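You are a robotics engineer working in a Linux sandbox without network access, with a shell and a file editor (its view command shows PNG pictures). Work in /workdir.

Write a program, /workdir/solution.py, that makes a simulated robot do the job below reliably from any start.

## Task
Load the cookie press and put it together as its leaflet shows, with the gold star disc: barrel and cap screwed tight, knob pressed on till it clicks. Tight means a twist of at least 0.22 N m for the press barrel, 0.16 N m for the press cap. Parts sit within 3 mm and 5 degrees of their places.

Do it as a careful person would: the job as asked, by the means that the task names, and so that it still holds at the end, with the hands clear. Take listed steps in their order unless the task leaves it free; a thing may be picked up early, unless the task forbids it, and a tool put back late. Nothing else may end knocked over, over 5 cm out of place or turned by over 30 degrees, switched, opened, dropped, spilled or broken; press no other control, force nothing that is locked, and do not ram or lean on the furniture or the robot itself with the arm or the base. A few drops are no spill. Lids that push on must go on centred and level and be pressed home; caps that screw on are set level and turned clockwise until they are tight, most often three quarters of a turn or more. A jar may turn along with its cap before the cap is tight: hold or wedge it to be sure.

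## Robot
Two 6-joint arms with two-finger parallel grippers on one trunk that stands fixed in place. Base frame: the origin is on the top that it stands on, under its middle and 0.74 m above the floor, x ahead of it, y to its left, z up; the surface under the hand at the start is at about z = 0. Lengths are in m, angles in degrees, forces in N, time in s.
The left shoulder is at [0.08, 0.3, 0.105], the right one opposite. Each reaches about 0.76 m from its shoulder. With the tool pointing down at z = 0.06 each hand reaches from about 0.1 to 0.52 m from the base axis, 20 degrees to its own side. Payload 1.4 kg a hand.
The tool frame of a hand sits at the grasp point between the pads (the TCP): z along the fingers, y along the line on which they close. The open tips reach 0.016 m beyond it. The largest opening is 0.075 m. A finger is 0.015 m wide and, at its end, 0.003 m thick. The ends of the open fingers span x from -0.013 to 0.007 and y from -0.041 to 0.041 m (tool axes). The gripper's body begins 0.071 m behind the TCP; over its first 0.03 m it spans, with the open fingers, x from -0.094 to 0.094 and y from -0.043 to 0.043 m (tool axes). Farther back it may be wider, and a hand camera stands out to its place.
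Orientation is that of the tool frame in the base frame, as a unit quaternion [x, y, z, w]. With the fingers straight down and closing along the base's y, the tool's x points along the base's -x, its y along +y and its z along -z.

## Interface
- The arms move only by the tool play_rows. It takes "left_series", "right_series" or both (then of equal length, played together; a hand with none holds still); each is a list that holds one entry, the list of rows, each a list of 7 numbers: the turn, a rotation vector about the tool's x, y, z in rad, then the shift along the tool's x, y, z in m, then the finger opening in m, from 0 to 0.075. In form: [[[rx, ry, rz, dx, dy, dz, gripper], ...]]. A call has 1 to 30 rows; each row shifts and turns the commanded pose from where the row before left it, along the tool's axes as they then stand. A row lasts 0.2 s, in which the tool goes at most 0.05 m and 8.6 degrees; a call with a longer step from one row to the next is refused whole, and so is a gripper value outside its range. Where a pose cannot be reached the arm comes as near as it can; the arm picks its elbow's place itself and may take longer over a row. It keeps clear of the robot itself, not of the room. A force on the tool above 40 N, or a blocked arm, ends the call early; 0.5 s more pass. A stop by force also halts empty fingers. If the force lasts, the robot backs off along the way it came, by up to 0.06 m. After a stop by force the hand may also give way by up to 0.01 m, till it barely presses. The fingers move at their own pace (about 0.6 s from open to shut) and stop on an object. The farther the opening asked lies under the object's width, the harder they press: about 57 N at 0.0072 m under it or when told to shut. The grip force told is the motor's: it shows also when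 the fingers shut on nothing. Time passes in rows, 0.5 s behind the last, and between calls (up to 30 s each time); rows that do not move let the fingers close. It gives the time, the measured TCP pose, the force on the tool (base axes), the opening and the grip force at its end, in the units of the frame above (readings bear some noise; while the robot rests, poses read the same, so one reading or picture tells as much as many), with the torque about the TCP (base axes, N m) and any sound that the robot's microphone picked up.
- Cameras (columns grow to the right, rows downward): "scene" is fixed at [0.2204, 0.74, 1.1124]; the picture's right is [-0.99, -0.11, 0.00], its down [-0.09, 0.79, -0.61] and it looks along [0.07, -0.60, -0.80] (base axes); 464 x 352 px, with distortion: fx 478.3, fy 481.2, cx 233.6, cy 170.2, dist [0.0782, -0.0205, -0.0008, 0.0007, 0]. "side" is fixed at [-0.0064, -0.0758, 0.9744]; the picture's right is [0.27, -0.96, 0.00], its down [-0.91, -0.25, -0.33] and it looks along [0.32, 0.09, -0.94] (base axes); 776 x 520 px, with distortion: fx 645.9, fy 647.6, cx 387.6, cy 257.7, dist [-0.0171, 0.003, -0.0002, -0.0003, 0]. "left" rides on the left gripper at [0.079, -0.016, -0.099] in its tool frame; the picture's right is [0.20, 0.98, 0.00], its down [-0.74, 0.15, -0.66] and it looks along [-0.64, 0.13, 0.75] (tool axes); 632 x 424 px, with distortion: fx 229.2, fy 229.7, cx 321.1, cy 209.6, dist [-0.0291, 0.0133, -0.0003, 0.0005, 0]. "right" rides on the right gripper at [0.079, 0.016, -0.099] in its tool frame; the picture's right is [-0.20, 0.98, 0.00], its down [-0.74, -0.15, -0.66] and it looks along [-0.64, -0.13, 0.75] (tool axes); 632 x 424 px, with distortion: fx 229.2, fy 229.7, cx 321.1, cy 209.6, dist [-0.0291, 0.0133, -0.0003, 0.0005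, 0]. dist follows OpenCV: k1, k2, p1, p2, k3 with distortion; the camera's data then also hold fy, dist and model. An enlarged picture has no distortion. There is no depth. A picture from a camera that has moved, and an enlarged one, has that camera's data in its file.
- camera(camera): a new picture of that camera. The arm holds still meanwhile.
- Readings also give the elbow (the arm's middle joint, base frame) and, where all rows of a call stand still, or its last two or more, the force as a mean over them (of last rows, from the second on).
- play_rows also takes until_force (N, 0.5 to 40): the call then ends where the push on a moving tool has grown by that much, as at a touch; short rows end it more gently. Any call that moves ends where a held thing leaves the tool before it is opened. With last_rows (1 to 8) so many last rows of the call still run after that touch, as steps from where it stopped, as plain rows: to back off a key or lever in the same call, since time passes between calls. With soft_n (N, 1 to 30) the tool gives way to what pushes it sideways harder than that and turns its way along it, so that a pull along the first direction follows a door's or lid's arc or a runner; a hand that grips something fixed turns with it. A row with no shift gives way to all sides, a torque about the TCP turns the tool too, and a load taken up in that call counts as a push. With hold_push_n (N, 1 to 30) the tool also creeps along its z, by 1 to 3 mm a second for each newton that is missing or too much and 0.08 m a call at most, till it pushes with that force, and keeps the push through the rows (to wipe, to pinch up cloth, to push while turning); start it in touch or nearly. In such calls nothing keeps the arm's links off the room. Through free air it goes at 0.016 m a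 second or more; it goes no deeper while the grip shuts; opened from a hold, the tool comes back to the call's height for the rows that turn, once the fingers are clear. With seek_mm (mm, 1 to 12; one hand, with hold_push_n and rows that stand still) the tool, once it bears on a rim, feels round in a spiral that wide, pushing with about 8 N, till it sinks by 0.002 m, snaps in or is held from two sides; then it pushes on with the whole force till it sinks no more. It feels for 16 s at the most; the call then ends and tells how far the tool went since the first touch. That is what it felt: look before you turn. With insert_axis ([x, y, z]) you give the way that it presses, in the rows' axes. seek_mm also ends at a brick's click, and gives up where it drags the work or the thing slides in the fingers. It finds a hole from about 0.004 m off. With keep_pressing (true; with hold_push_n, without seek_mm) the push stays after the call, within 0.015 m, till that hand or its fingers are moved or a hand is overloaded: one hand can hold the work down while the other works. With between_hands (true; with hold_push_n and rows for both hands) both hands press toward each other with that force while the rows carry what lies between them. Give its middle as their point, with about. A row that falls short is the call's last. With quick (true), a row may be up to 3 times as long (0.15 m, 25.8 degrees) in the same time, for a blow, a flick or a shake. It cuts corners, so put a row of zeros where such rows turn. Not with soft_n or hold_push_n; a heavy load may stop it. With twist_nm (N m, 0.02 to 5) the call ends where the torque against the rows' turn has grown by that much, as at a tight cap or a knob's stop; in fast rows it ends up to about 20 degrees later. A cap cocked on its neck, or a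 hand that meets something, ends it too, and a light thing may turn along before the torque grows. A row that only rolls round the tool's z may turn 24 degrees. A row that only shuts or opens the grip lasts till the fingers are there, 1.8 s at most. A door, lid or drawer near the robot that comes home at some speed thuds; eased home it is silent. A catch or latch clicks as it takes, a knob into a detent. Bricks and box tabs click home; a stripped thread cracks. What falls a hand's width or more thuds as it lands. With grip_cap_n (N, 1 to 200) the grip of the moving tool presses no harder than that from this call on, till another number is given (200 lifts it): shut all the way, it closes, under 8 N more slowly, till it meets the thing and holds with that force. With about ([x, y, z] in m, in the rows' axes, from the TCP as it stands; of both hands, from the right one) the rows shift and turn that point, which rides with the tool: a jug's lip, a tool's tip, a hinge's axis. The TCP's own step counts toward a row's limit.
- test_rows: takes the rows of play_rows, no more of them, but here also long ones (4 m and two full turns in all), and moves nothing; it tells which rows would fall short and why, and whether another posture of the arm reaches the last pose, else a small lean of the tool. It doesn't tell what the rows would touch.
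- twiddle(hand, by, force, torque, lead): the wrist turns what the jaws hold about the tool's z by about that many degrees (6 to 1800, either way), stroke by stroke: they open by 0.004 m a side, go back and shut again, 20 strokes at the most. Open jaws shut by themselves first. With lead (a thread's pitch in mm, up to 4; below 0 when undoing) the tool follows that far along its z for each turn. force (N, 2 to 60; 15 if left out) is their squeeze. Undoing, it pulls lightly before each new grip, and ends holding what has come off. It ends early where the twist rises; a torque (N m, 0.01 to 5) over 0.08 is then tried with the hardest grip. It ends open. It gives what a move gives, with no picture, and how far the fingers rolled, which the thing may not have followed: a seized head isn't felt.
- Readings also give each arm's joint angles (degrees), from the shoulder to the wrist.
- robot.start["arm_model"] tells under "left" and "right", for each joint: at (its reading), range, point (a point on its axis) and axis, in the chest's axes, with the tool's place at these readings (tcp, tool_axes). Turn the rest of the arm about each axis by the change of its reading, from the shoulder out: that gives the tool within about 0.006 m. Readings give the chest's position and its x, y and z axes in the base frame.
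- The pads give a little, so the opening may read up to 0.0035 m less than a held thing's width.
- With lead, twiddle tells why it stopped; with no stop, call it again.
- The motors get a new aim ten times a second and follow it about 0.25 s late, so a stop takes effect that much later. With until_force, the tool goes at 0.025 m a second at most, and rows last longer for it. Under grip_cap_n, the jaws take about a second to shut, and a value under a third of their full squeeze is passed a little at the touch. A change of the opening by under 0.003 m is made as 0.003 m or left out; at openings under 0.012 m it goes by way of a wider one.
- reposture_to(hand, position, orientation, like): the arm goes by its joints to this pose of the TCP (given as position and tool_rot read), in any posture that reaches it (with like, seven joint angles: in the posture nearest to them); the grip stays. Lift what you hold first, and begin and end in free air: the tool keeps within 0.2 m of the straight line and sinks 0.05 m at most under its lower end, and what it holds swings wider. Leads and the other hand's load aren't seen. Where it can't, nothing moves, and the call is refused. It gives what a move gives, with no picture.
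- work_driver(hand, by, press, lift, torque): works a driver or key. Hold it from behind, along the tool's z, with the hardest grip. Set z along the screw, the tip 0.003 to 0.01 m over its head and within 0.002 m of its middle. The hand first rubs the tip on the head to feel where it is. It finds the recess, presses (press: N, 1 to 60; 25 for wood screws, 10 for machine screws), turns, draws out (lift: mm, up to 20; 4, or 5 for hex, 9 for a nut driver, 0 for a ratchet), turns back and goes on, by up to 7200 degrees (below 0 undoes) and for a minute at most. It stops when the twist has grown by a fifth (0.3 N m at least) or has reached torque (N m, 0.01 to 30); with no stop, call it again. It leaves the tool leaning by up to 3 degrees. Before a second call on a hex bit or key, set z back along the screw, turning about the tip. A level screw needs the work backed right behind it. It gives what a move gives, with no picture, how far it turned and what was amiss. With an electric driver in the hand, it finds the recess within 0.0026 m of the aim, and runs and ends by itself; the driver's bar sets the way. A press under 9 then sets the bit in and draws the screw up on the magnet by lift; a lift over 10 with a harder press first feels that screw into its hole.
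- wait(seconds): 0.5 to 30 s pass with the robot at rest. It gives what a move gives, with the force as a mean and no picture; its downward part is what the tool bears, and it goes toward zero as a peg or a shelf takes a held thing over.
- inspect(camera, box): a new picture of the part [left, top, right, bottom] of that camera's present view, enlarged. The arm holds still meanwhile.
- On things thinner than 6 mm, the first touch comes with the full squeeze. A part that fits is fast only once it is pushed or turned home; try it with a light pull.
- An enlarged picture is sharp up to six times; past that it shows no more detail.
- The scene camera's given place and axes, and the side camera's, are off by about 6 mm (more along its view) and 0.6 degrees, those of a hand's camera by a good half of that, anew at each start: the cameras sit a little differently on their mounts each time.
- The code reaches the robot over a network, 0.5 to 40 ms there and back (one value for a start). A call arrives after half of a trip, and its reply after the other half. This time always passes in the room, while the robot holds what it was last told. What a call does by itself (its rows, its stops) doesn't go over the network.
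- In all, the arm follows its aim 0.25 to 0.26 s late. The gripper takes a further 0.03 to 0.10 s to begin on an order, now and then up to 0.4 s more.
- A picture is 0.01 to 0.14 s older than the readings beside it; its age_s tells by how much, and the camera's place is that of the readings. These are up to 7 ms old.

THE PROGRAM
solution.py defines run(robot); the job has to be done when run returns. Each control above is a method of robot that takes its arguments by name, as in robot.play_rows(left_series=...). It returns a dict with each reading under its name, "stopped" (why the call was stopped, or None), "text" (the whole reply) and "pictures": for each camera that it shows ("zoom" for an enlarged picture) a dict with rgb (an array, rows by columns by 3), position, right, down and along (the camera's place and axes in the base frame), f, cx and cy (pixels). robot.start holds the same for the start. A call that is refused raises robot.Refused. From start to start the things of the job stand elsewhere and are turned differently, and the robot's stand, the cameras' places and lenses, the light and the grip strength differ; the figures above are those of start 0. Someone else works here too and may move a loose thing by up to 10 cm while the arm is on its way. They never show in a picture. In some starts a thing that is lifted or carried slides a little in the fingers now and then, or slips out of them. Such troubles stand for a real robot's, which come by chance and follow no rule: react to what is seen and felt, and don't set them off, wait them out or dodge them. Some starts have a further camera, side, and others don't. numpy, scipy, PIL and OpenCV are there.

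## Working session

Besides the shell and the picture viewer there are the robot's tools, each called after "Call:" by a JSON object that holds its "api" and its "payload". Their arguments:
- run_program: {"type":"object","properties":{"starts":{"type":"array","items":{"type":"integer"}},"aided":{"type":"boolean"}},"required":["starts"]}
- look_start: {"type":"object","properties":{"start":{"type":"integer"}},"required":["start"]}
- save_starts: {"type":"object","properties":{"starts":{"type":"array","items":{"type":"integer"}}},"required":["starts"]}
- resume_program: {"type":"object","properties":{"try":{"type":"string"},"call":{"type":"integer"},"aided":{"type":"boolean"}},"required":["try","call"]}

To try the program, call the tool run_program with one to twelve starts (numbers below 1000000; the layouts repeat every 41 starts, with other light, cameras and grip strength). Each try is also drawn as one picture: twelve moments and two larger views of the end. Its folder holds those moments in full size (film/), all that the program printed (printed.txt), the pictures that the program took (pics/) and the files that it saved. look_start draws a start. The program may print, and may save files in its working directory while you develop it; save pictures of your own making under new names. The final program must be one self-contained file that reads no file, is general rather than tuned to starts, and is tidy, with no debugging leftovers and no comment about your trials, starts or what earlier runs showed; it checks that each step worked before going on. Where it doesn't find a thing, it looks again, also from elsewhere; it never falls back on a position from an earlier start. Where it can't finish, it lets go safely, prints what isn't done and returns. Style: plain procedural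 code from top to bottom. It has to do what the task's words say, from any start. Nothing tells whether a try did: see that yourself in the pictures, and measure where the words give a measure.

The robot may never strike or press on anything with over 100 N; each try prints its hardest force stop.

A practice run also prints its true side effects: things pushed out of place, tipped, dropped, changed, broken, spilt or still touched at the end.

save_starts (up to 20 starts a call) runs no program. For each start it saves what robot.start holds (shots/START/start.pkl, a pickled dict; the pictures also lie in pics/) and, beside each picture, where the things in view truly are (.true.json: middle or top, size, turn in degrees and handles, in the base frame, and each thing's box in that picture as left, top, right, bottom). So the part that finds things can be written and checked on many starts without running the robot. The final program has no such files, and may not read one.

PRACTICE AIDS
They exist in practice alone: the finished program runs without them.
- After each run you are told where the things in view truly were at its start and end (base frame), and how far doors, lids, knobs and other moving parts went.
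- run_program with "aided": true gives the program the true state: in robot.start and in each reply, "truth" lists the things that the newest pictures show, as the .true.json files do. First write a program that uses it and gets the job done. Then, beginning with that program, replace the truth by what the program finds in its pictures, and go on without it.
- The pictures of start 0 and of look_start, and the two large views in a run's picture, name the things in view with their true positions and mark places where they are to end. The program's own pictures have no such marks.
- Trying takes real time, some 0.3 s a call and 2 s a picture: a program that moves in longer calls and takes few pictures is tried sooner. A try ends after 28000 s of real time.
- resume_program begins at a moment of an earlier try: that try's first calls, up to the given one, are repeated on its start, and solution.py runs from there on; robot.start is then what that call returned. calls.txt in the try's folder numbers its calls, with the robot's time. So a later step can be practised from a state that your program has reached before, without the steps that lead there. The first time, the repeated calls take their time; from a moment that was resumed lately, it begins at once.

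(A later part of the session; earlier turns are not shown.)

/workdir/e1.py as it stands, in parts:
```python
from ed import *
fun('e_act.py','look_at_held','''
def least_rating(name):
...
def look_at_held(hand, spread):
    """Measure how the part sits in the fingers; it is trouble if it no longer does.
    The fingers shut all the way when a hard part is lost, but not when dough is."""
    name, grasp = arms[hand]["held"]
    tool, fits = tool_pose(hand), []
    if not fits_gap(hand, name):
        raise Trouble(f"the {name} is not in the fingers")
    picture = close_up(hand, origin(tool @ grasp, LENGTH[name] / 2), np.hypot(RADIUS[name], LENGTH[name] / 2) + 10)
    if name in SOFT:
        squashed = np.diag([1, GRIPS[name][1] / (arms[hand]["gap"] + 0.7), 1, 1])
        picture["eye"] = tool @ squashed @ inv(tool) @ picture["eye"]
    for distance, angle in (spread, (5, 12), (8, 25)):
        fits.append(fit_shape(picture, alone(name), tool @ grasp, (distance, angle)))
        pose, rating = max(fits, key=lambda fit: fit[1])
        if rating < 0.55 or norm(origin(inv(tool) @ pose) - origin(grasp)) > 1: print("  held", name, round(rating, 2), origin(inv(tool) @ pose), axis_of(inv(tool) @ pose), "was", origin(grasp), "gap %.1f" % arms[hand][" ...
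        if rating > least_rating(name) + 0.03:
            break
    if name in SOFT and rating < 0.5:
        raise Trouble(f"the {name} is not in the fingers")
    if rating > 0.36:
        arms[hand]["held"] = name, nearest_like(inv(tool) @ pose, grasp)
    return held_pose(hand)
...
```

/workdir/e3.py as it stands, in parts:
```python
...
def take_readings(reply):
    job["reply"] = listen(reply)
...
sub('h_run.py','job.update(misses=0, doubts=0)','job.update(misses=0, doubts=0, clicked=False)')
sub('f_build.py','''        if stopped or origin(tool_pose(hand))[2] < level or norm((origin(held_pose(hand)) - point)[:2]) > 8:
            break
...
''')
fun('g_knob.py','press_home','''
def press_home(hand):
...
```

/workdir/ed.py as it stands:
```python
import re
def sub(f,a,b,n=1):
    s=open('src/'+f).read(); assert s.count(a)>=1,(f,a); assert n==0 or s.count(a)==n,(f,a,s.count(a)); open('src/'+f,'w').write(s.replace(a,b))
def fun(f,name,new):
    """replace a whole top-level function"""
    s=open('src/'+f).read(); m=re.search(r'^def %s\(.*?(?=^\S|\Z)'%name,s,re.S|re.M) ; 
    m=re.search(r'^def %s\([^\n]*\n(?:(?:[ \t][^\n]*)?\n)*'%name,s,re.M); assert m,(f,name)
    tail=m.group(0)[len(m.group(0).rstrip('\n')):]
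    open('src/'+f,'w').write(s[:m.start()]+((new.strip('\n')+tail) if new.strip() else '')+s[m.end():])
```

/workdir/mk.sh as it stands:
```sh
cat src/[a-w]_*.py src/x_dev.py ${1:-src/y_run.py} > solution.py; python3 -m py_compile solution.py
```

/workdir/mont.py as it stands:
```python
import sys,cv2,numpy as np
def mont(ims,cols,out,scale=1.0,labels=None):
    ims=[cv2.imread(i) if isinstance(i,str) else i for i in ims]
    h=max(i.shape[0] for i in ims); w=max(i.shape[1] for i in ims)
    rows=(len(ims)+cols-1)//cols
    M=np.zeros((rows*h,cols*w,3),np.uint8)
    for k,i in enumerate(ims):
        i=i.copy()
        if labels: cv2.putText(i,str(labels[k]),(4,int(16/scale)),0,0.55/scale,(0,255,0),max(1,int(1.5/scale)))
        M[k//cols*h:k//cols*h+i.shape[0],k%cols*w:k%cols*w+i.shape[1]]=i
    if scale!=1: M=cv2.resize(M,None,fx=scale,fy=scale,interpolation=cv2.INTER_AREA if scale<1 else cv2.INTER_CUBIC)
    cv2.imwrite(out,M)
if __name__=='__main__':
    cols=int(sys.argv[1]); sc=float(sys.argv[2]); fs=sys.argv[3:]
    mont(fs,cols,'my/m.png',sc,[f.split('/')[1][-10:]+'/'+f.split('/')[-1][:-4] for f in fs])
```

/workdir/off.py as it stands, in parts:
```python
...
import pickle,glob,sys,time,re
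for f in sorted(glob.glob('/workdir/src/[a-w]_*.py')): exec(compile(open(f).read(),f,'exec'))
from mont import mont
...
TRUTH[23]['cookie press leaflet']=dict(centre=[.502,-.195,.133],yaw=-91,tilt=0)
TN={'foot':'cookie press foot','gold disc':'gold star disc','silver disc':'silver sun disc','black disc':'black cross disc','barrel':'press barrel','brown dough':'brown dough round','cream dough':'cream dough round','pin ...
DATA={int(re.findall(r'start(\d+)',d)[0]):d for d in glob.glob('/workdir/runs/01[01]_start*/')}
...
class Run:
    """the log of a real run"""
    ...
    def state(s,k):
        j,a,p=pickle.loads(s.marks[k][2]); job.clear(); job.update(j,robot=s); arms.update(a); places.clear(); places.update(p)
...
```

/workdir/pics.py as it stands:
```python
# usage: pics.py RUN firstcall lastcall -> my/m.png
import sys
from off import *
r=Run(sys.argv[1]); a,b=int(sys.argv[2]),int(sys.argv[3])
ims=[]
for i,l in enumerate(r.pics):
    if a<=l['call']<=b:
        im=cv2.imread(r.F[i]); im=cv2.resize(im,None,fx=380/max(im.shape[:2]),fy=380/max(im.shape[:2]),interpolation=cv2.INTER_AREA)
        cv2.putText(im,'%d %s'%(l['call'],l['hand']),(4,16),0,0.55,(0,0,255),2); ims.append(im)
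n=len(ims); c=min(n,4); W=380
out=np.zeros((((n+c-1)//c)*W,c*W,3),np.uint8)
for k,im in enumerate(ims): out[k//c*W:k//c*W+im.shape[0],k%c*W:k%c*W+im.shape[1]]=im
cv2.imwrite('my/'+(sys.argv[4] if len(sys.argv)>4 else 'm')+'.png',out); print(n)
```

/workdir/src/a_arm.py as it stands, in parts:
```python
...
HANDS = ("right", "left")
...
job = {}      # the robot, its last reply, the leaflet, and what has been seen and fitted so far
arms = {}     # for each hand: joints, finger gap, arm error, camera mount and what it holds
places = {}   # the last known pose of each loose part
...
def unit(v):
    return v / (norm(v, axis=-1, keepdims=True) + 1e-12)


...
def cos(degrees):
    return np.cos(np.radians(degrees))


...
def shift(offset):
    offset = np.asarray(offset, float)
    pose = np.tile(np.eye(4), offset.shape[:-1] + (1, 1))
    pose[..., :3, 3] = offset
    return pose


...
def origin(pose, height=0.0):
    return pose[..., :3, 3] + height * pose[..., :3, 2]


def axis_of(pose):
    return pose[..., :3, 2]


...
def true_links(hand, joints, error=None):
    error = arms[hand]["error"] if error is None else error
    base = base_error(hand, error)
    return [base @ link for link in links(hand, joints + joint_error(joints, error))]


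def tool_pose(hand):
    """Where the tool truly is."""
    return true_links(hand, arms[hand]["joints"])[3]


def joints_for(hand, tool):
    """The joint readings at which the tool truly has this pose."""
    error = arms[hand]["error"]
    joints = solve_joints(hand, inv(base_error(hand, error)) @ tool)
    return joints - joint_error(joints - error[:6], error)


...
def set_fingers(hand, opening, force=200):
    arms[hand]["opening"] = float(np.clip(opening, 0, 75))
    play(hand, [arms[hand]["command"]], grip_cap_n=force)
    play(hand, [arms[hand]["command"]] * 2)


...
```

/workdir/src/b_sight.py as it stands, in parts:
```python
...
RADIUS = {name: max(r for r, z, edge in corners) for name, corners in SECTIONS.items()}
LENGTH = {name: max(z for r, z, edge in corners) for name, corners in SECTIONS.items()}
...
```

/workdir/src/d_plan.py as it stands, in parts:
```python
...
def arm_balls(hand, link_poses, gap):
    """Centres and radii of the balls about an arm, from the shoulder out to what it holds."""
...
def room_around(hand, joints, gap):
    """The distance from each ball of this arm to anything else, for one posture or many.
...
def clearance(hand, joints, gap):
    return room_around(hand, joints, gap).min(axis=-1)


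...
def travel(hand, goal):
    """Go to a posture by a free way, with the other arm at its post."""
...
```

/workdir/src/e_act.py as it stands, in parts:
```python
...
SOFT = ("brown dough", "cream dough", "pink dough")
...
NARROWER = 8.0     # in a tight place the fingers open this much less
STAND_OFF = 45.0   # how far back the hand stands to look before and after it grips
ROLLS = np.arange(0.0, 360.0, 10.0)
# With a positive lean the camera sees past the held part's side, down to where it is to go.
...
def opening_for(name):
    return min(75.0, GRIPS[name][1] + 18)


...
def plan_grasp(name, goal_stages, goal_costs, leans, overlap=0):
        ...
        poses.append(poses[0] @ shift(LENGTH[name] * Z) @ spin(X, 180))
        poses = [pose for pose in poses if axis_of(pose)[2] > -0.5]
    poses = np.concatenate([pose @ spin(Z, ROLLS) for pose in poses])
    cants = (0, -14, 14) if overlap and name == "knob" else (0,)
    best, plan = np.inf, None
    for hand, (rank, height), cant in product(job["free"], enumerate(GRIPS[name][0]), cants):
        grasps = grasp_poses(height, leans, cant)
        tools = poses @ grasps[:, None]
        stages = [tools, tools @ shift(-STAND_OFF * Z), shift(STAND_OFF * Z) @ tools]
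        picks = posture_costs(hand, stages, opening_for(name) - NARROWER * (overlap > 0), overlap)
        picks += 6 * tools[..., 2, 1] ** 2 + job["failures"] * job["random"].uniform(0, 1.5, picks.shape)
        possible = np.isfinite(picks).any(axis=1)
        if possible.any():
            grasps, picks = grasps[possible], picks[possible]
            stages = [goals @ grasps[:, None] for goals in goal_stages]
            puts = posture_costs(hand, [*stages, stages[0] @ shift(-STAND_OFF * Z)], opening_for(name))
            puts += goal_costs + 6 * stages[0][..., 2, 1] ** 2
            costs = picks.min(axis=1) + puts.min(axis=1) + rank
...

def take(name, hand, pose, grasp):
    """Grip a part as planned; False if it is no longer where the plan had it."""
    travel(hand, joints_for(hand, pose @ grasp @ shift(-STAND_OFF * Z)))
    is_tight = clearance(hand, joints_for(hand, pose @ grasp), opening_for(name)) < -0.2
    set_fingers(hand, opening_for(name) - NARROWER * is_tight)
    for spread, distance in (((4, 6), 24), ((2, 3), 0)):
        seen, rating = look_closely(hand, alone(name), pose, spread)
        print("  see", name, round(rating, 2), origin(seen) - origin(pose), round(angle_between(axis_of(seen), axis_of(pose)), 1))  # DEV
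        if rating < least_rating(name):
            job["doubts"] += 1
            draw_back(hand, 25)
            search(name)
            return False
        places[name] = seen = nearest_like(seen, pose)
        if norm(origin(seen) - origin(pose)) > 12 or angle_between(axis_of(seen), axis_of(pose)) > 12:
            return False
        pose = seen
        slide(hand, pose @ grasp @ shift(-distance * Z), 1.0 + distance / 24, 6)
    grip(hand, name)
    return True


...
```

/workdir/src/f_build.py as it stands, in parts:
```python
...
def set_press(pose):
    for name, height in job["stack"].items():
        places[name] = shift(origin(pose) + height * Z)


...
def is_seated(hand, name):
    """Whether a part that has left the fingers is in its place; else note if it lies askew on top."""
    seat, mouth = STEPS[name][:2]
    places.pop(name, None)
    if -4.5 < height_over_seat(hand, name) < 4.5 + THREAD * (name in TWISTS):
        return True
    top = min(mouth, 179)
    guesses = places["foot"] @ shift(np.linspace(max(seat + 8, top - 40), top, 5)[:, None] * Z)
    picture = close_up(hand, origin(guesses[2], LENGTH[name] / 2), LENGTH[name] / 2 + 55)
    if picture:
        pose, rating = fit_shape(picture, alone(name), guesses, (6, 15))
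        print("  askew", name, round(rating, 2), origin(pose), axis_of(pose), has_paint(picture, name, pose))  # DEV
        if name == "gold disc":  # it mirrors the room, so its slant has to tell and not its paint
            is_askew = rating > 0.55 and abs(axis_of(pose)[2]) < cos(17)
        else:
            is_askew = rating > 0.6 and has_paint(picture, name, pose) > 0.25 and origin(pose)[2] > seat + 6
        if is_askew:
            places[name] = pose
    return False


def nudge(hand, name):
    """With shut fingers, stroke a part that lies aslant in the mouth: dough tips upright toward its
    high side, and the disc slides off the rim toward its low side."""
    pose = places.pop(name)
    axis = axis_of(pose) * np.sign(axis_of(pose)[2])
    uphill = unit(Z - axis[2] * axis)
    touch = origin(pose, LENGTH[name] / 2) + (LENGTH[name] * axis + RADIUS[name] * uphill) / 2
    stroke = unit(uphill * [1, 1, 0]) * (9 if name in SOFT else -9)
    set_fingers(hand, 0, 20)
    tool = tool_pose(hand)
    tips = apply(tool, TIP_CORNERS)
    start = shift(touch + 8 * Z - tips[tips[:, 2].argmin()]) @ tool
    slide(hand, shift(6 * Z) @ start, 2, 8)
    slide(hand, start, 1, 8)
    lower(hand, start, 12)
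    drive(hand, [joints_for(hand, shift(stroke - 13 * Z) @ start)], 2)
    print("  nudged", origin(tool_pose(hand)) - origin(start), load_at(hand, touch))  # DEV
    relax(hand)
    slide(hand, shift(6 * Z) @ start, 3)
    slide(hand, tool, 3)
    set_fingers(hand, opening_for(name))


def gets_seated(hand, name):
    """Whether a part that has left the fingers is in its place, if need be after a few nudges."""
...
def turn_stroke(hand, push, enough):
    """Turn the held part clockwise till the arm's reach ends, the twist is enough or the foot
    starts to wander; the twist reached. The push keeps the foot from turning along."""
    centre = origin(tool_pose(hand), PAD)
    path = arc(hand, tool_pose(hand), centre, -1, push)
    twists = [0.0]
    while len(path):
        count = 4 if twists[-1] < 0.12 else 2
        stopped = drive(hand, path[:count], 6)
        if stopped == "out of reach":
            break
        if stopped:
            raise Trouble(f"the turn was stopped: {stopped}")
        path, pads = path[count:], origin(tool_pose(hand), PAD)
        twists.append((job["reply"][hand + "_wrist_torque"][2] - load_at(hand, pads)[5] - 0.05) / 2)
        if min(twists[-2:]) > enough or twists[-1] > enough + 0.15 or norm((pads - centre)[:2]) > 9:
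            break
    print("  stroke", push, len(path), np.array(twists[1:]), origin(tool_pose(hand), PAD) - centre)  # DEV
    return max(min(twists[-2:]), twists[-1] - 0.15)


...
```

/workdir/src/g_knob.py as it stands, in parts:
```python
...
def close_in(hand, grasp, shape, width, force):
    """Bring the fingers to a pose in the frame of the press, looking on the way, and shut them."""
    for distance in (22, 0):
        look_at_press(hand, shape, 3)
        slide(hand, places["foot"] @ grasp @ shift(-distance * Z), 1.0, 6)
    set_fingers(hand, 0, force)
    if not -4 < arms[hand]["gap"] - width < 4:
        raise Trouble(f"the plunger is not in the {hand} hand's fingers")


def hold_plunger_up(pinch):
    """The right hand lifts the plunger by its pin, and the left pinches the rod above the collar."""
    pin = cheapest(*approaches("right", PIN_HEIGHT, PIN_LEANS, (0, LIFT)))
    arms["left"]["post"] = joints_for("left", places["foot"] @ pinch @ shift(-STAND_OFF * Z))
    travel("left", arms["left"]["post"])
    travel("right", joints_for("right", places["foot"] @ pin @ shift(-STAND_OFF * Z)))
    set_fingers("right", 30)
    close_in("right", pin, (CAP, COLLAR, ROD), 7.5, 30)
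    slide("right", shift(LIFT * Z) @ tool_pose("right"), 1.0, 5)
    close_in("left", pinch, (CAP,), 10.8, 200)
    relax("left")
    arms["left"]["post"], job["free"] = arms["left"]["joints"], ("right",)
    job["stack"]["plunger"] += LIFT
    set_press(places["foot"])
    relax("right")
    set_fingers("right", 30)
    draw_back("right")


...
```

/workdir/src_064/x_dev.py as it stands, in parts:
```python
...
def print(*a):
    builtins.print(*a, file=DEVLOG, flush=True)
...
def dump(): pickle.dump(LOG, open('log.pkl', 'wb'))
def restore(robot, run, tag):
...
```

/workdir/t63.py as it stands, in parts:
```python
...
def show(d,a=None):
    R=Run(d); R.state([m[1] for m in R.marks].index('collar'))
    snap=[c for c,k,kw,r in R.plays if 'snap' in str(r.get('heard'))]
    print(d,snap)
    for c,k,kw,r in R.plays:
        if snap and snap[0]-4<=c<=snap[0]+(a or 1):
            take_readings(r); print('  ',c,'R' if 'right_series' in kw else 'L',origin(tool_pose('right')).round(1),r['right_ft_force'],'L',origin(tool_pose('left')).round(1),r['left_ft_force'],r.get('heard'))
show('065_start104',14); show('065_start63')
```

```bash
cd /workdir; python3 pics.py 068_start82 159 172; sed -n '178,200p' runs/068_start82/dev.txt | cut -c1-200; python3 - <<'EOF'
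import sys; sys.path.insert(0,'/workdir')
from off import *
R=Run('068_start82'); R.state([m[1] for m in R.marks].index('collar'))
for c,k,kw,r in R.plays:
    if 900<=c<=931:
        take_readings(r); h='right' if 'right_series' in kw else 'left'
        print(c,h[0],len(kw[h+'_series'][0]),'R',origin(tool_pose('right')).round(0),r['right_ft_force'],'L',origin(tool_pose('left')).round(0),r['left_ft_force'],'gapL %.1f'%arms['left']['gap'],r.get('heard') or '', arms['left']['joints'].round())
EOF
```

```text
6
  see knob 0.6 [-0.55  0.91  0.22] 0.3
  press cap 0.64 [326.78  10.81   1.76] [0.02 0.55]
  aim 212.0 [ -3.83  -0.58 -10.2 ] 0.39
  held knob 0.72 [13.84 -0.04 21.18] [-0.62 -0.   -0.79] was [13.5  -0.19 22.19] gap 37.0
  press cap 0.7 [325.93  12.25   1.88] [-0.02  0.3 ]
  aim 212.0 [-1.14  0.75  0.48] 0.76
  press cap 0.7 [325.84  12.47   1.83] [0.03 0.24]
  aim 201.0 [ -1.22   0.11 -10.69] 0.86
  press cap 0.73 [326.73  12.34   1.65] [-0.2  0.2]
  aim 201.0 [ 0.34 -0.75 -0.48] 0.35
  lower 18.0 [ 0.1   0.67 -4.38] [ 0.38  0.57 -1.9   0.02 -0.04  0.01] -7.2
  feel 0 [-1.37 -1.7  -8.76]
  [914] None | heard: snap
  click at 19 True [ -0.29  -0.1  -17.53   0.03  -0.01  -0.03]
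  [915] stopped in row 11 (left hand): the force on the tool passed its limit at 40 N (the readings are from after the stop); the commanded pose is now the measured one | stops so far: 1, the hardest 
  lower 19.0 [ -0.03  -0.22 -16.48] [ 0.27  0.56 -0.71 -0.01 -0.   -0.01] 0.0
  height knob [326.97   8.95   2.24] rest 0.55 0.32 [0. 0.] part 0.83 0.12 [0. 0.]
== call 929 knob cpu 113
the cookie press is loaded and put together
== call 931 end cpu 113
902 r 2 R [325.  12. 226.] [1.5, 0.6, 1.7] L [329.  19. 159.] [1.0, -0.4, -0.1] gapL 9.8  [-24.  -5. 150. -58.  59.  -4.]
905 r 3 R [325.  12. 224.] [3.0, 1.6, 3.5] L [329.  19. 159.] [1.7, -0.7, -0.3] gapL 9.8  [-24.  -5. 150. -58.  59.  -4.]
906 r 3 R [325.  12. 221.] [1.5, 0.2, 3.1] L [329.  20. 157.] [1.3, -1.1, -0.8] gapL 9.8  [-24.  -5. 150. -57.  59.  -4.]
907 r 7 R [324.  10. 213.] [1.6, -0.6, 1.0] L [329.  20. 157.] [-0.2, -0.3, -0.4] gapL 9.8  [-24.  -5. 150. -57.  59.  -4.]
908 r 2 R [325.  11. 213.] [-0.3, -1.5, -1.7] L [329.  20. 157.] [0.8, -1.1, 0.3] gapL 9.8  [-24.  -5. 150. -57.  59.  -4.]
909 r 7 R [325.  10. 212.] [-0.8, -1.3, 1.6] L [329.  20. 156.] [0.7, -1.3, 0.1] gapL 9.8  [-24.  -5. 150. -57.  59.  -4.]
910 r 5 R [325.   9. 211.] [-4.1, -2.0, 1.1] L [329.  20. 156.] [0.4, -0.8, 0.8] gapL 9.8  [-24.  -5. 150. -57.  59.  -4.]
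911 r 5 R [325.  10. 210.] [1.6, -0.6, 9.9] L [329.  20. 156.] [-0.6, -1.8, 0.2] gapL 9.8  [-24.  -5. 150. -57.  59.  -4.]
912 r 5 R [325.   9. 209.] [0.7, 0.5, 11.8] L [329.  20. 156.] [-0.2, -1.9, 0.1] gapL 9.8  [-24.  -5. 150. -57.  59.  -4.]
913 r 5 R [325.   8. 208.] [0.2, 0.5, 15.3] L [329.  20. 156.] [1.1, -1.8, 0.1] gapL 9.8  [-24.  -5. 150. -57.  59.  -4.]
914 r 5 R [324.   8. 207.] [-0.6, -0.6, 15.2] L [329.  20. 156.] [0.4, -0.3, -0.1] gapL 9.8 snap [-24.  -5. 150. -57.  59.  -4.]
915 r 11 R [327.  11. 213.] [1.1, 0.2, 0.9] L [330.  19. 159.] [-0.3, -1.4, 0.7] gapL 9.8  [-24.  -5. 150. -58.  59.  -4.]
916 l 1 R [325.  10. 212.] [0.6, 0.2, 1.0] L [330.  19. 159.] [-1.1, 0.4, 0.0] gapL 35.8  [-24.  -5. 150. -57.  59.  -4.]
917 l 2 R [325.   9. 212.] [1.5, 0.7, 0.3] L [330.  19. 159.] [0.6, 0.3, 0.3] gapL 35.8  [-24.  -5. 150. -57.  59.  -4.]
918 l 5 R [325.   9. 212.] [0.5, 0.0, 0.0] L [322.  63. 157.] [0.8, -0.8, 0.0] gapL 35.8  [-16. -10. 155. -56.  67.  -4.]
919 r 3 R [325.  10. 202.] [0.7, 0.8, 0.0] L [322.  63. 156.] [1.6, -0.1, 0.7] gapL 35.8  [-16. -10. 155. -56.  67.  -4.]
920 r 3 R [326.  10. 196.] [1.9, 0.5, 1.8] L [322.  63. 156.] [1.2, -0.9, -0.5] gapL 35.8  [-16. -10. 155. -56.  67.  -4.]
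921 r 3 R [325.  10. 196.] [4.4, 3.1, 4.4] L [322.  63. 156.] [1.8, -0.7, -1.3] gapL 35.8  [-16. -10. 155. -56.  67.  -4.]
922 r 1 R [325.   9. 195.] [1.4, 0.3, 3.9] L [322.  63. 156.] [1.3, -0.2, 0.1] gapL 35.8  [-16. -10. 155. -56.  67.  -4.]
923 r 1 R [325.   9. 195.] [0.2, -0.1, 1.7] L [322.  63. 156.] [0.4, 0.2, -0.7] gapL 35.8  [-16. -10. 155. -56.  67.  -4.]
924 r 2 R [325.   9. 195.] [0.2, 0.4, 1.2] L [322.  63. 156.] [1.0, 0.0, -0.7] gapL 35.8  [-16. -10. 155. -56.  67.  -4.]
925 r 1 R [326.   9. 195.] [-0.3, 0.4, 1.0] L [322.  63. 156.] [0.6, -0.7, -0.1] gapL 35.8  [-16. -10. 155. -56.  67.  -4.]
926 r 2 R [325.   9. 195.] [1.0, 1.0, 0.1] L [322.  63. 156.] [1.6, -1.3, 0.3] gapL 35.8  [-16. -10. 155. -56.  67.  -4.]
927 r 5 R [322. -18. 225.] [-0.9, 0.2, -2.1] L [322.  63. 156.] [0.7, -0.9, 0.4] gapL 35.8  [-16. -10. 155. -56.  67.  -4.]
928 r 1 R [321. -18. 230.] [0.2, -0.3, -0.2] L [322.  63. 156.] [0.4, -0.1, -0.2] gapL 35.8  [-16. -10. 155. -56.  67.  -4.]
930 r 18 R [ 267. -422.  198.] [2.8, -1.5, 1.1] L [322.  63. 156.] [1.5, -1.2, 0.1] gapL 35.8  [-16. -10. 155. -56.  67.  -4.]
931 l 20 R [ 267. -422.  198.] [0.6, -0.2, 0.4] L [260. 416. 196.] [-1.9, -0.7, -3.1] gapL 35.8  [30. -5. 92. 83. -0. -0.]
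```

View /workdir/my/m.png

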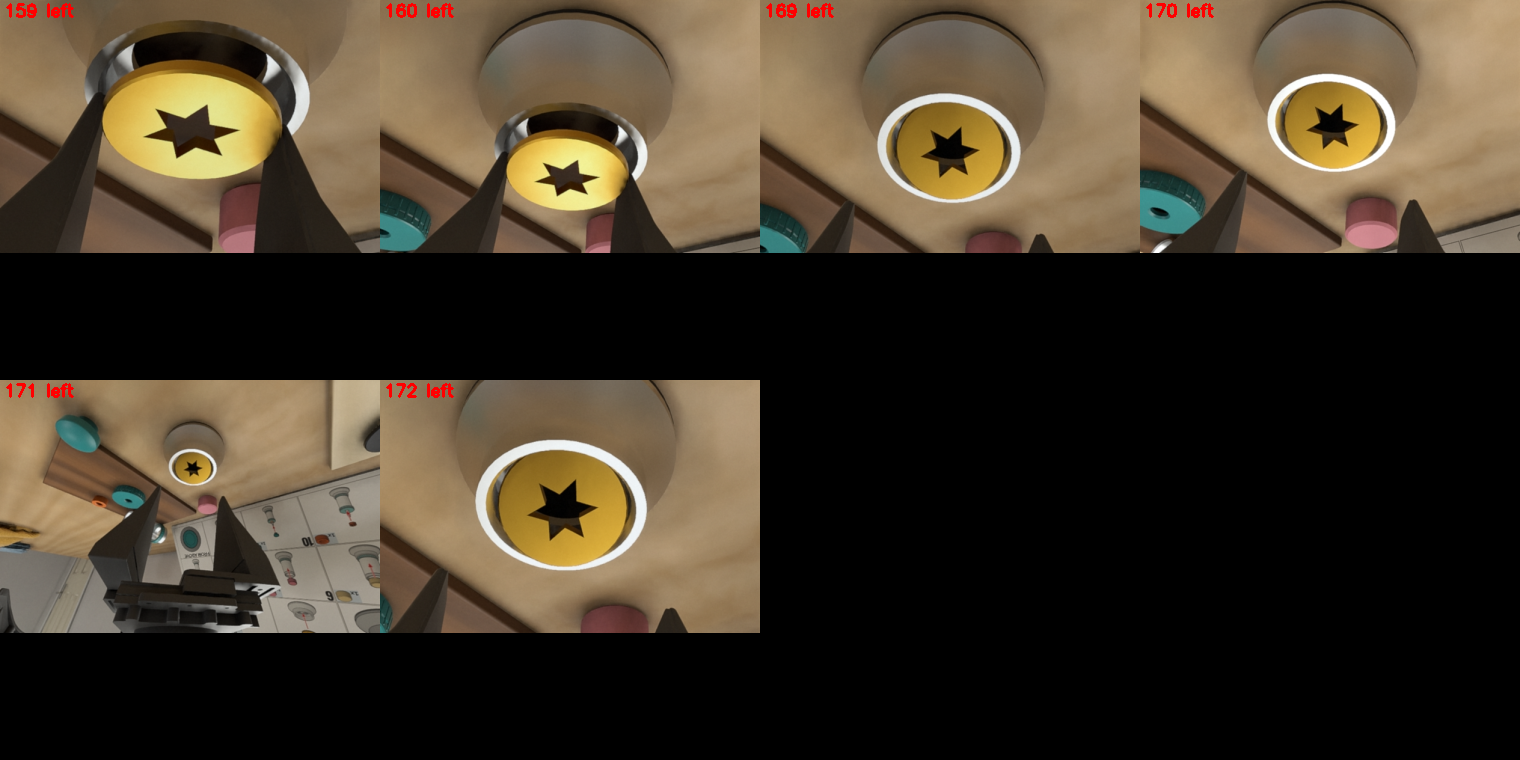

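```bash
cd /workdir; python3 - <<'EOF'
import sys; sys.path.insert(0,'/workdir')
from off import *
R=Run('068_start90'); R.state([m[1] for m in R.marks].index('gold disc'))
names=['up']*5+['fore']*4+['wrist']*3+['palm']*13+['cam']+['fing']*28
print({n:origin(p).round() for n,p in places.items()}, origin(job['leaflet']).round())
for c,k,kw,r in R.plays:
    if 164<=c<=178:
        take_readings(r); h='right' if 'right_series' in kw else 'left'; q=arms[h]['joints']
        room=room_around(h,q,arms[h]['gap']); cen,rad=arm_balls(h,true_links(h,q),arms[h]['gap']); o=np.argsort(room)[:2]
        print(c,h[0],len(kw[h+'_series'][0]),origin(tool_pose(h)).round(0),r[h+'_ft_force'],r[h+'_wrist_torque'],'gap %.1f'%arms[h]['gap'], q.round(1),[(names[i],round(room[i],1),cen[i].round().tolist()) for i in o])
EOF
python3 pics.py 068_start90 164 190; grep -h "askew gold" runs/0[4-6]*/dev.txt | cut -c1-120
```

```text
{'cap': array([ 253., -196.,   10.]), 'foot': array([259., -30.,   1.]), 'collar': array([ 297., -279.,   10.]), 'pink dough': array([390., 296.,   0.]), 'brown dough': array([381., 198.,   9.]), 'cream dough': array([305., 212.,   8.]), 'barrel': array([ 354., -290.,   37.]), 'knob': array([ 430., -336.,    5.]), 'plunger': array([412., -94.,   0.]), 'black disc': array([385., 131.,  16.]), 'silver disc': array([223., 131.,  16.]), 'gold disc': array([259., -30.,  21.])} [462. -54.   0.]
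164 l 21 [269. 416. 197.] [3.0, 0.9, 1.5] [0.05, -0.07, 0.01] gap 64.1 [29.6 -4.7 91.9 82.7  0.4 -0.2] [('cam', np.float64(57.5), [195.0, 356.0, 282.0]), ('up', np.float64(61.2), [82.0, 312.0, 106.0])]
165 l 1 [266. 418. 197.] [0.3, -0.3, -0.4] [0.04, -0.05, 0.01] gap 64.1 [30.3 -4.8 92.  83.   0.3  0.2] [('cam', np.float64(56.4), [193.0, 358.0, 282.0]), ('up', np.float64(61.2), [82.0, 312.0, 106.0])]
166 r 13 [ 376. -205.   80.] [-1.6, -1.1, 1.1] [0.1, 0.01, -0.06] gap 0.0 [ 32.5  30.6  86.2  75.7  28.  -23.2] [('fing', np.float64(0.6), [401.0, -106.0, 93.0]), ('palm', np.float64(6.6), [383.0, -95.0, 102.0])]
167 r 1 [ 376. -203.   80.] [-4.2, -3.0, -0.2] [0.03, 0.03, 0.01] gap 0.0 [ 32.9  30.8  86.1  75.7  28.2 -23.1] [('fing', np.float64(-0.8), [401.0, -104.0, 92.0]), ('palm', np.float64(6.2), [408.0, -104.0, 112.0])]
168 r 1 [ 376. -204.   80.] [0.4, 0.1, 0.5] [0.02, -0.02, -0.04] gap 64.8 [ 32.8  30.8  86.1  75.7  28.1 -23.1] [('palm', np.float64(6.4), [408.0, -105.0, 112.0]), ('palm', np.float64(6.8), [383.0, -93.0, 101.0])]
169 r 2 [ 376. -204.   80.] [-0.1, -0.1, -0.1] [-0.02, 0.02, 0.03] gap 64.8 [ 32.7  30.8  86.1  75.7  28.1 -23.1] [('palm', np.float64(6.4), [409.0, -105.0, 112.0]), ('palm', np.float64(6.8), [383.0, -93.0, 101.0])]
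171 r 6 [ 380. -208.   71.] [0.5, 2.8, 4.6] [0.76, -0.22, 0.18] gap 64.8 [ 32.   31.3  87.2  73.6  28.3 -23.7] [('palm', np.float64(-1.0), [387.0, -97.0, 93.0]), ('palm', np.float64(-1.0), [412.0, -109.0, 104.0])]
172 r 1 [ 383. -209.   71.] [-3.6, -1.2, 7.0] [0.8, -0.17, 0.15] gap 64.8 [ 31.7  31.1  87.6  72.6  28.9 -23.7] [('palm', np.float64(-3.6), [390.0, -99.0, 93.0]), ('palm', np.float64(-0.0), [415.0, -111.0, 104.0])]
173 r 1 [ 384. -209.   70.] [-0.1, 1.4, 11.9] [1.43, -0.4, 0.28] gap 64.4 [ 31.7  31.   87.8  72.   29.  -23.8] [('palm', np.float64(-4.2), [391.0, -99.0, 92.0]), ('palm', np.float64(-0.0), [415.0, -111.0, 104.0])]
174 r 3 [ 383. -210.   72.] [-2.0, 0.1, -0.4] [-0.02, -0.04, -0.03] gap 64.8 [ 31.6  30.6  87.9  72.1  28.9 -24.1] [('palm', np.float64(-2.4), [390.0, -99.0, 95.0]), ('palm', np.float64(1.6), [415.0, -111.0, 106.0])]
175 r 1 [ 384. -210.   72.] [-2.4, -1.2, -0.4] [0.06, -0.05, -0.01] gap 64.8 [ 31.6  30.6  87.9  72.1  28.9 -24.1] [('palm', np.float64(-2.4), [390.0, -99.0, 95.0]), ('palm', np.float64(1.6), [415.0, -111.0, 106.0])]
176 r 2 [ 384. -209.   72.] [-2.3, -0.5, 0.0] [0.06, -0.04, 0.02] gap 64.8 [ 31.6  30.6  87.9  72.1  28.8 -24.1] [('palm', np.float64(-2.4), [390.0, -99.0, 95.0]), ('palm', np.float64(1.6), [415.0, -111.0, 107.0])]
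177 r 5 [ 378. -189.  111.] [-1.5, -2.4, -1.7] [0.0, -0.02, 0.01] gap 64.8 [ 34.6  30.7  78.8  82.6  28.5 -20.7] [('fing', np.float64(32.0), [375.0, -77.0, 112.0]), ('palm', np.float64(32.7), [384.0, -79.0, 133.0])]
178 r 5 [ 381. -213.   85.] [2.3, 1.0, 0.1] [-0.03, 0.01, -0.04] gap 64.8 [ 19.1   6.2 108.   50.   -2.2 -44.5] [('fing', np.float64(22.5), [353.0, -202.0, 64.0]), ('fing', np.float64(24.5), [357.0, -193.0, 66.0])]
3
  askew gold disc 0.73 [ 268.18 -171.68   26.38] [-0.2  -0.16  0.97] 0.9429039
  askew gold disc 0.62 [321.47 -59.08  27.11] [ 0.15 -0.1   0.98] 0.91392225
  askew gold disc 0.63 [400.33 -58.79  26.24] [-0.34 -0.21  0.92] 0.12237058
  askew gold disc 0.63 [399.87 -59.65  26.44] [-0.39 -0.21  0.9 ] 0.1861987
  askew gold disc 0.64 [397.66 -58.91  27.65] [-0.38 -0.19  0.9 ] 0.12170551
  askew gold disc 0.64 [400.33 -58.87  26.02] [-0.74 -0.49  0.46] 0.15059549
  askew gold disc 0.65 [399.52 -59.21  25.85] [-0.43 -0.18  0.89] 0.15533184
  askew gold disc 0.62 [397.46 -59.73  28.73] [-0.3  -0.15  0.94] 0.2505266
  askew gold disc 0.69 [352.67  -6.92  27.98] [-0.21  0.16  0.97] 0.9490284
```

View /workdir/my/m.png

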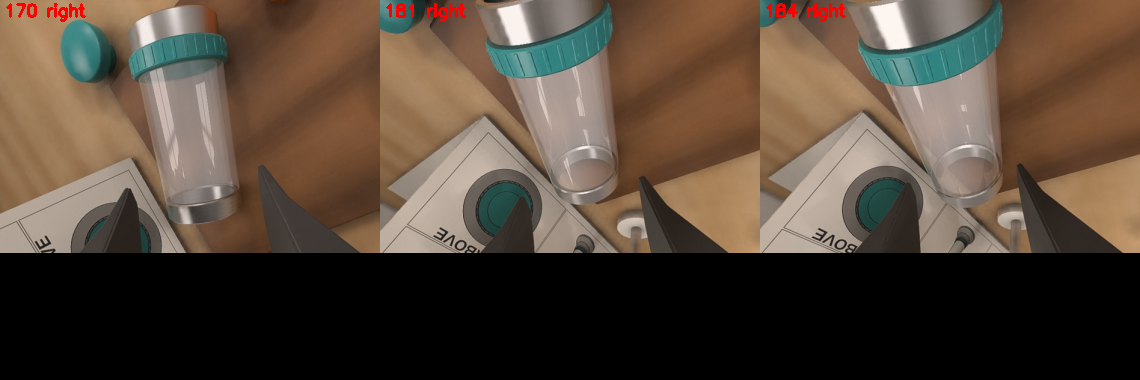

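```bash
cd /workdir; grep -B3 -A3 "askew gold disc 0.\(73\|62 \[321\)" runs/0[4-6]*/dev.txt | cut -c1-170; cat > e4.py <<'EOF'
from ed import *
sub('e_act.py','''        stages = [tools, tools @ shift(-STAND_OFF * Z), shift(STAND_OFF * Z) @ tools]
''','''        stages = [tools, tools @ shift(-HALF_WAY * Z), tools @ shift(-STAND_OFF * Z), shift(STAND_OFF * Z) @ tools]
''')
sub('e_act.py','''ROLLS = np''','''HALF_WAY = 24.0    # where it stops for a last look
ROLLS = np''')
sub('e_act.py','''    travel(hand, joints_for(hand, pose @ grasp @ shift(-STAND_OFF * Z)))
    is_tight = clearance(hand, joints_for(hand, pose @ grasp), opening_for(name)) < -0.2
    set_fingers(hand, opening_for(name) - NARROWER * is_tight)
    for spread, distance in (((4, 6), 24), ((2, 3), 0)):
''','''    is_tight = clearance(hand, joints_for(hand, pose @ grasp), opening_for(name)) < -0.2
    approach(hand, pose @ grasp, opening_for(name) - NARROWER * is_tight)
    for spread, distance in (((4, 6), HALF_WAY), ((2, 3), 0)):
''')
sub('e_act.py','1.0 + distance / 24, 6)','1.0 + distance / HALF_WAY, 6)')
sub('e_act.py','''def take(name, hand, pose, grasp):''','''def approach(hand, tool, opening):
    """Stand off from a tool pose with this opening, which is set before or after as room allows."""
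    goal = joints_for(hand, tool @ shift(-STAND_OFF * Z))
    is_roomier_here = clearance(hand, arms[hand]["joints"], opening) > clearance(hand, goal, arms[hand]["gap"])
    if is_roomier_here:
        set_fingers(hand, opening)
    travel(hand, goal)
    if not is_roomier_here:
        set_fingers(hand, opening)


def take(name, hand, pose, grasp):''')
sub('g_knob.py','''    travel("right", joints_for("right", places["foot"] @ pin @ shift(-STAND_OFF * Z)))
    set_fingers("right", 30)
''','''    approach("right", places["foot"] @ pin, 30)
''')
sub('g_knob.py','for distance in (22, 0):','for distance in (HALF_WAY, 0):')
sub('f_build.py','''abs(axis_of(pose)[2]) < cos(17)''','''abs(axis_of(pose)[2]) < cos(12)''')
EOF
python3 e4.py; cat > x_exp.py <<'EOF'
def run(robot):
    try:
        restore(robot, '068_start82', 'surveyed')
        for h in HANDS: arms[h]['command'] = arms[h]['joints']; arms[h]['opening'] = round(arms[h]['gap'], 1)
        job['busy'] = 'left'; places.pop('gold disc'); set_press(shift([349.7, -5.0, 1.1]))
        print(gets_seated('left', 'gold disc'))
    except Exception: builtins.print(traceback.format_exc()[-900:])
    dump()
EOF
sh mk.sh x_exp.py
```

```text
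runs/040_start23/dev.txt-  aim 38.044437879398615 [-0.43 -0.15 -0.39] 0.06
runs/040_start23/dev.txt-  lower 1.5 [ 1.55  1.56 -0.79] [-0.16 -0.26 -0.18  0.02 -0.    0.01]
runs/040_start23/dev.txt-  height gold disc [ 265.5  -173.17   -0.33] rest 0.83 0.41 [0. 0.] part 0.43 0.23 [-0.5  8. ]
runs/040_start23/dev.txt:  askew gold disc 0.73 [ 268.18 -171.68   26.38] [-0.2  -0.16  0.97] 0.9429039
runs/040_start23/dev.txt-trouble: the gold disc is not in its seat
runs/040_start23/dev.txt-  press foot 0.68 [ 266.24 -173.49   -0.3 ] [-0.12 -0.28]
runs/040_start23/dev.txt-  plan gold disc ('left', [-62.0, 43.0, 65.0, 51.0, 26.0, 57.0], 45, 8) 6.0
--
runs/043_start17/dev.txt-  lower 1.0 [ 0.1  -0.15 -1.95] [-0.17  0.27  0.95  0.01 -0.01  0.  ]
runs/043_start17/dev.txt-  height gold disc [324.32 -61.71   1.72] rest 0.84 0.46 [0. 0.] part 0.84 0.57 [-0.5  7.5]
runs/043_start17/dev.txt-  hole 0.35
runs/043_start17/dev.txt:  askew gold disc 0.62 [321.47 -59.08  27.11] [ 0.15 -0.1   0.98] 0.91392225
runs/043_start17/dev.txt-trouble: the gold disc is nowhere to be seen
runs/043_start17/dev.txt-== call 214 gold disc cpu 56
runs/043_start17/dev.txt-  plan barrel ('right', [13.0, 25.0, 106.0, 66.0, 31.0, -82.0], 52, 92) -2.0 0
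```

Call:
{"api": "resume_program", "payload": {"try": "068_start82", "call": 168}}

```text
start 82: the program ran to its end; ended at 235 s after 86 calls; force stops 0; side effects: none; picture: runs/069_start82/film.png
truly, at the start (base frame, m): cookie press foot middle [0.348, -0.004, 0.017], turned -41.0 degrees; gold star disc middle [0.355, 0.18, 0.02], turned -90.0 degrees; brown dough round middle [0.489, 0.265, 0.019], turned -69.0 degrees; cream dough round middle [0.387, 0.241, 0.022], turned -175.0 degrees; pink dough round middle [0.454, -0.054, 0.012], turned -29.0 degrees; press plunger middle [0.492, -0.292, 0.042], turned 124.0 degrees; orange stop collar middle [0.313, -0.225, 0.017], turned -96.0 degrees; press barrel middle [0.426, -0.222, 0.036], turned 176.0 degrees; press cap middle [0.341, -0.157, 0.018], turned 19.0 degrees; plunger knob middle [0.241, -0.082, 0.015], turned 135.0 degrees; dough board middle [0.355, 0.22, 0.009], turned -90.0 degrees; black cross disc middle [0.437, 0.18, 0.02], turned -90.0 degrees; press parts board middle [0.349, -0.182, 0.005], turned -90.0 degrees; cookie press leaflet middle [0.608, -0.014, 0.133], turned -92.0 degrees
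truly, at the end (base frame, m): cookie press foot middle [0.348, -0.004, 0.017], turned -41.0 degrees; gold star disc middle [0.35, -0.005, 0.029], turned -150.0 degrees; brown dough round middle [0.489, 0.265, 0.019], turned -69.0 degrees; cream dough round middle [0.387, 0.241, 0.022], turned -175.0 degrees; pink dough round middle [0.454, -0.054, 0.012], turned -29.0 degrees; press plunger middle [0.492, -0.292, 0.042], turned 124.0 degrees; orange stop collar middle [0.313, -0.225, 0.017], turned -96.0 degrees; press barrel middle [0.426, -0.222, 0.036], turned 176.0 degrees; press cap middle [0.341, -0.157, 0.018], turned 19.0 degrees; plunger knob middle [0.241, -0.082, 0.015], turned 135.0 degrees; silver sun disc middle [0.273, 0.18, 0.02], turned -90.0 degrees; press parts board middle [0.349, -0.182, 0.005], turned -90.0 degrees; black cross disc middle [0.437, 0.18, 0.02], turned -90.0 degrees; dough board middle [0.355, 0.22, 0.009], turned -90.0 degrees; cookie press leaflet middle [0.608, -0.014, 0.133], turned -92.0 degrees; yellow t-shirt middle [0.147, -0.794, 0.026], its own corners (two of the hem, then the upper outer ends) [[0.033, -0.815, 0.002], [0.114, -0.815, 0.001], [0.165, -0.737, 0.004], [0.151, -0.799, 0.027]], the middle of its top edge [0.058, -0.759, 0.004], 23% lying open
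[214] False
```

```bash
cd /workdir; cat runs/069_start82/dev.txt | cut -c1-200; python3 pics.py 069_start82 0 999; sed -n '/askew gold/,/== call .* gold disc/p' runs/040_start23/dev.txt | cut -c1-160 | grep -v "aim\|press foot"
```

```text
  height gold disc [349.68  -5.     1.82] rest 0.84 0.43 [0. 0.] part 0.29 0.16 [-1.   2.5]
  askew gold disc 0.68 [352.74  -6.99  28.  ] [-0.21  0.16  0.97] 0.9611761
  lower 12.0 [ 1.5  -0.62 -5.41] [ 0.51 -0.72 -3.68 -0.02 -0.04  0.02] 0.0
  nudged [-2.42  1.96 -6.31] [-0.23 -0.02 -2.05  0.   -0.03  0.02]
  height gold disc [349.03  -5.39   1.37] rest 0.83 0.43 [0. 0.] part 0.31 0.18 [-1.  3.]
  askew gold disc 0.69 [352.05  -7.5   27.67] [-0.2   0.17  0.96] 0.95182824
  lower 12.0 [ 0.59 -0.22 -5.25] [ 0.45 -0.78 -3.29  0.01 -0.02  0.04] 0.0
  nudged [-1.34  1.93 -5.86] [-0.28 -0.04 -2.23 -0.01 -0.06  0.04]
  height gold disc [349.41  -5.52   1.44] rest 0.83 0.43 [0. 0.] part 0.32 0.16 [-1.5  4.5]
  askew gold disc 0.7 [352.08  -7.54  27.93] [-0.19  0.17  0.97] 0.9511175
  lower 12.0 [ 1.02 -0.73 -5.5 ] [ 0.57 -0.84 -3.9   0.   -0.03  0.01] 0.0
  nudged [-2.75  2.43 -6.13] [-0.15  0.05 -1.98  0.03  0.01  0.01]
  height gold disc [349.42  -4.94   1.51] rest 0.84 0.44 [0. 0.] part 0.31 0.18 [-1.5  5. ]
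  askew gold disc 0.71 [352.06  -6.98  27.97] [-0.19  0.18  0.96] 0.9429183
  lower 12.0 [ 1.27 -1.07 -5.47] [ 0.43 -0.89 -3.68  0.01 -0.04  0.06] 0.0
  nudged [-2.12  2.17 -6.05] [-0.16 -0.   -2.1  -0.   -0.02  0.03]
  height gold disc [349.43  -5.04   0.97] rest 0.84 0.44 [0. 0.] part 0.31 0.16 [-1.  5.]
  askew gold disc 0.7 [351.93  -7.05  27.53] [-0.19  0.18  0.97] 0.9596385
False
10
  askew gold disc 0.73 [ 268.18 -171.68   26.38] [-0.2  -0.16  0.97] 0.9429039
trouble: the gold disc is not in its seat
  plan gold disc ('left', [-62.0, 43.0, 65.0, 51.0, 26.0, 57.0], 45, 8) 6.0
  see gold disc 0.68 [-2.5  -2.12  1.39] 3.5
  see gold disc 0.65 [0.08 0.45 0.79] 0.1
trouble: the left hand did not get there: it met something
trouble: the left hand can't get at the press
  plan gold disc ('right', [32.0, -24.0, 143.0, 31.0, 4.0, 24.0], 10, 8) 5.8
  see gold disc 0.6 [ 2.24  1.66 -2.07] 1.9
  see gold disc 0.57 [-0.07 -0.4  -0.24] 0.8
trouble: the gold disc is not in the fingers
trouble: the gold disc is not in the fingers
  height gold disc [ 251.7  -178.03   -0.45] rest 0.86 0.45 [0. 0.] part 0.86 0.55 [-1.  -1.5]
  hole 0.35
== call 218 gold disc cpu 63
```

View /workdir/my/m.png

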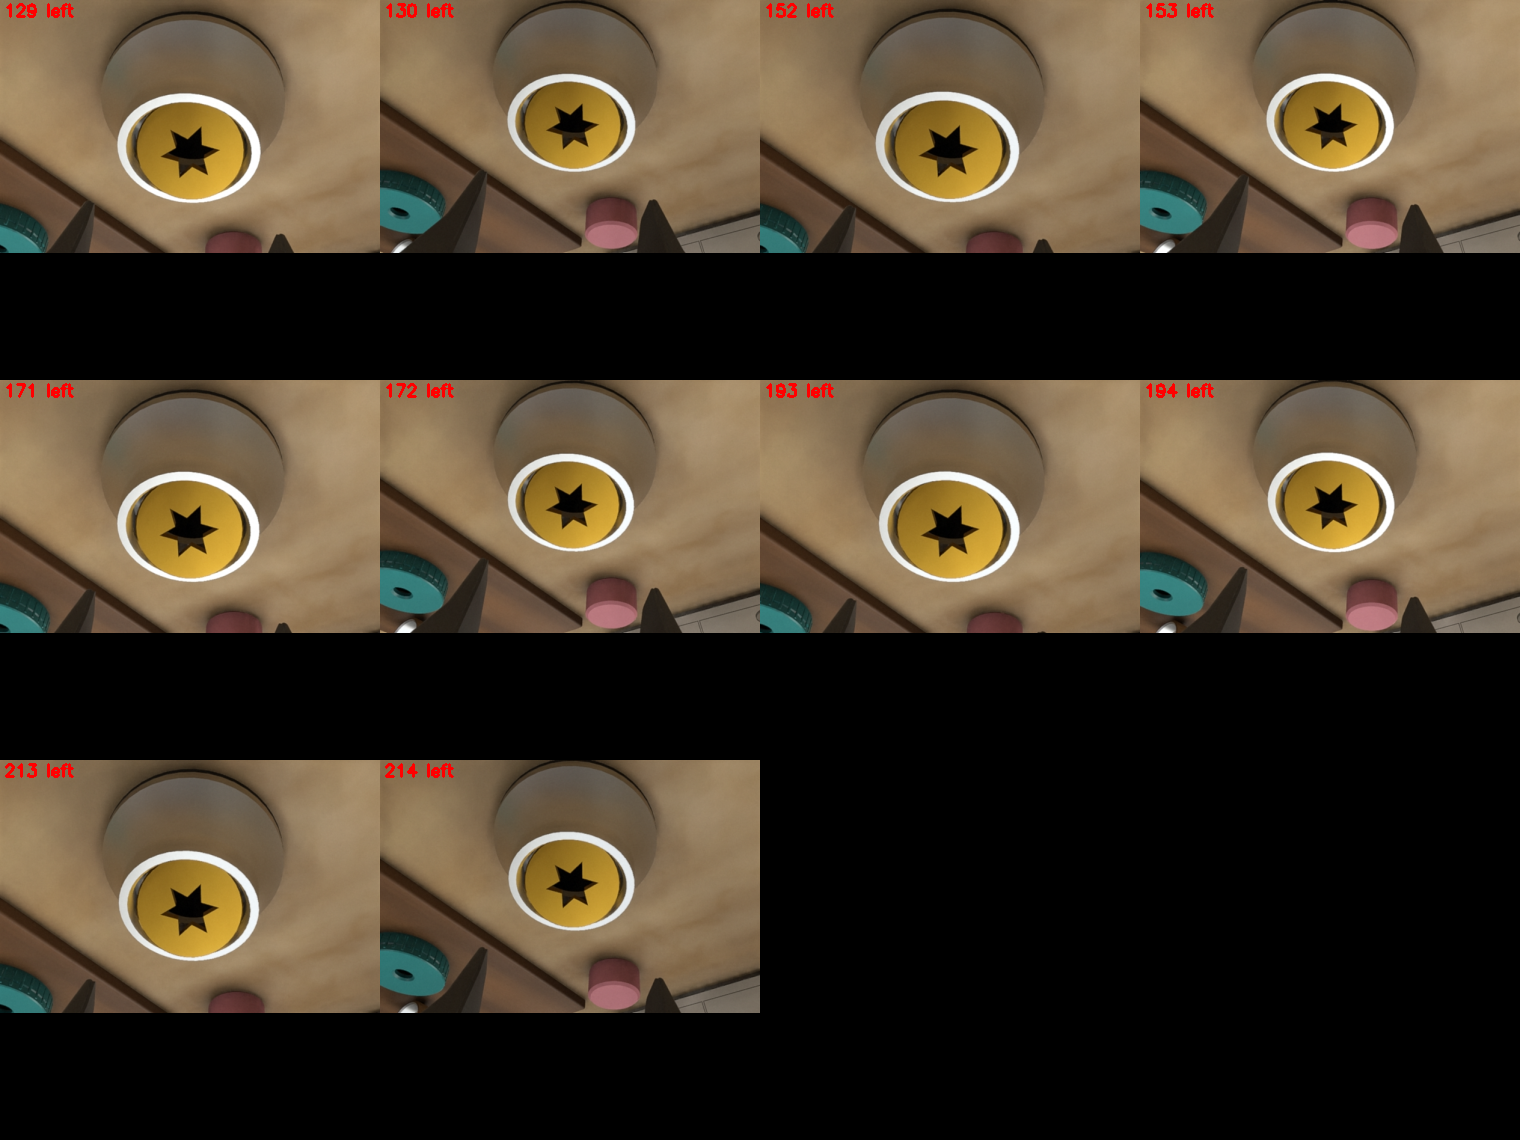

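```bash
cd /workdir; cat > e5.py <<'EOF'
from ed import *
sub('f_build.py','''    touch = origin(pose, LENGTH[name] / 2) + (LENGTH[name] * axis + RADIUS[name] * uphill) / 2
    stroke = unit(uphill * [1, 1, 0]) * (9 if name in SOFT else -9)
''','''    share, way = (0.5, 9) if name in SOFT else (0.85, -12)
    touch = origin(pose, LENGTH[name] / 2) + LENGTH[name] / 2 * axis + share * RADIUS[name] * uphill
    stroke = way * unit(uphill * [1, 1, 0])
''')
EOF
python3 e5.py; sh mk.sh x_exp.py
```

```text
(no output)
```

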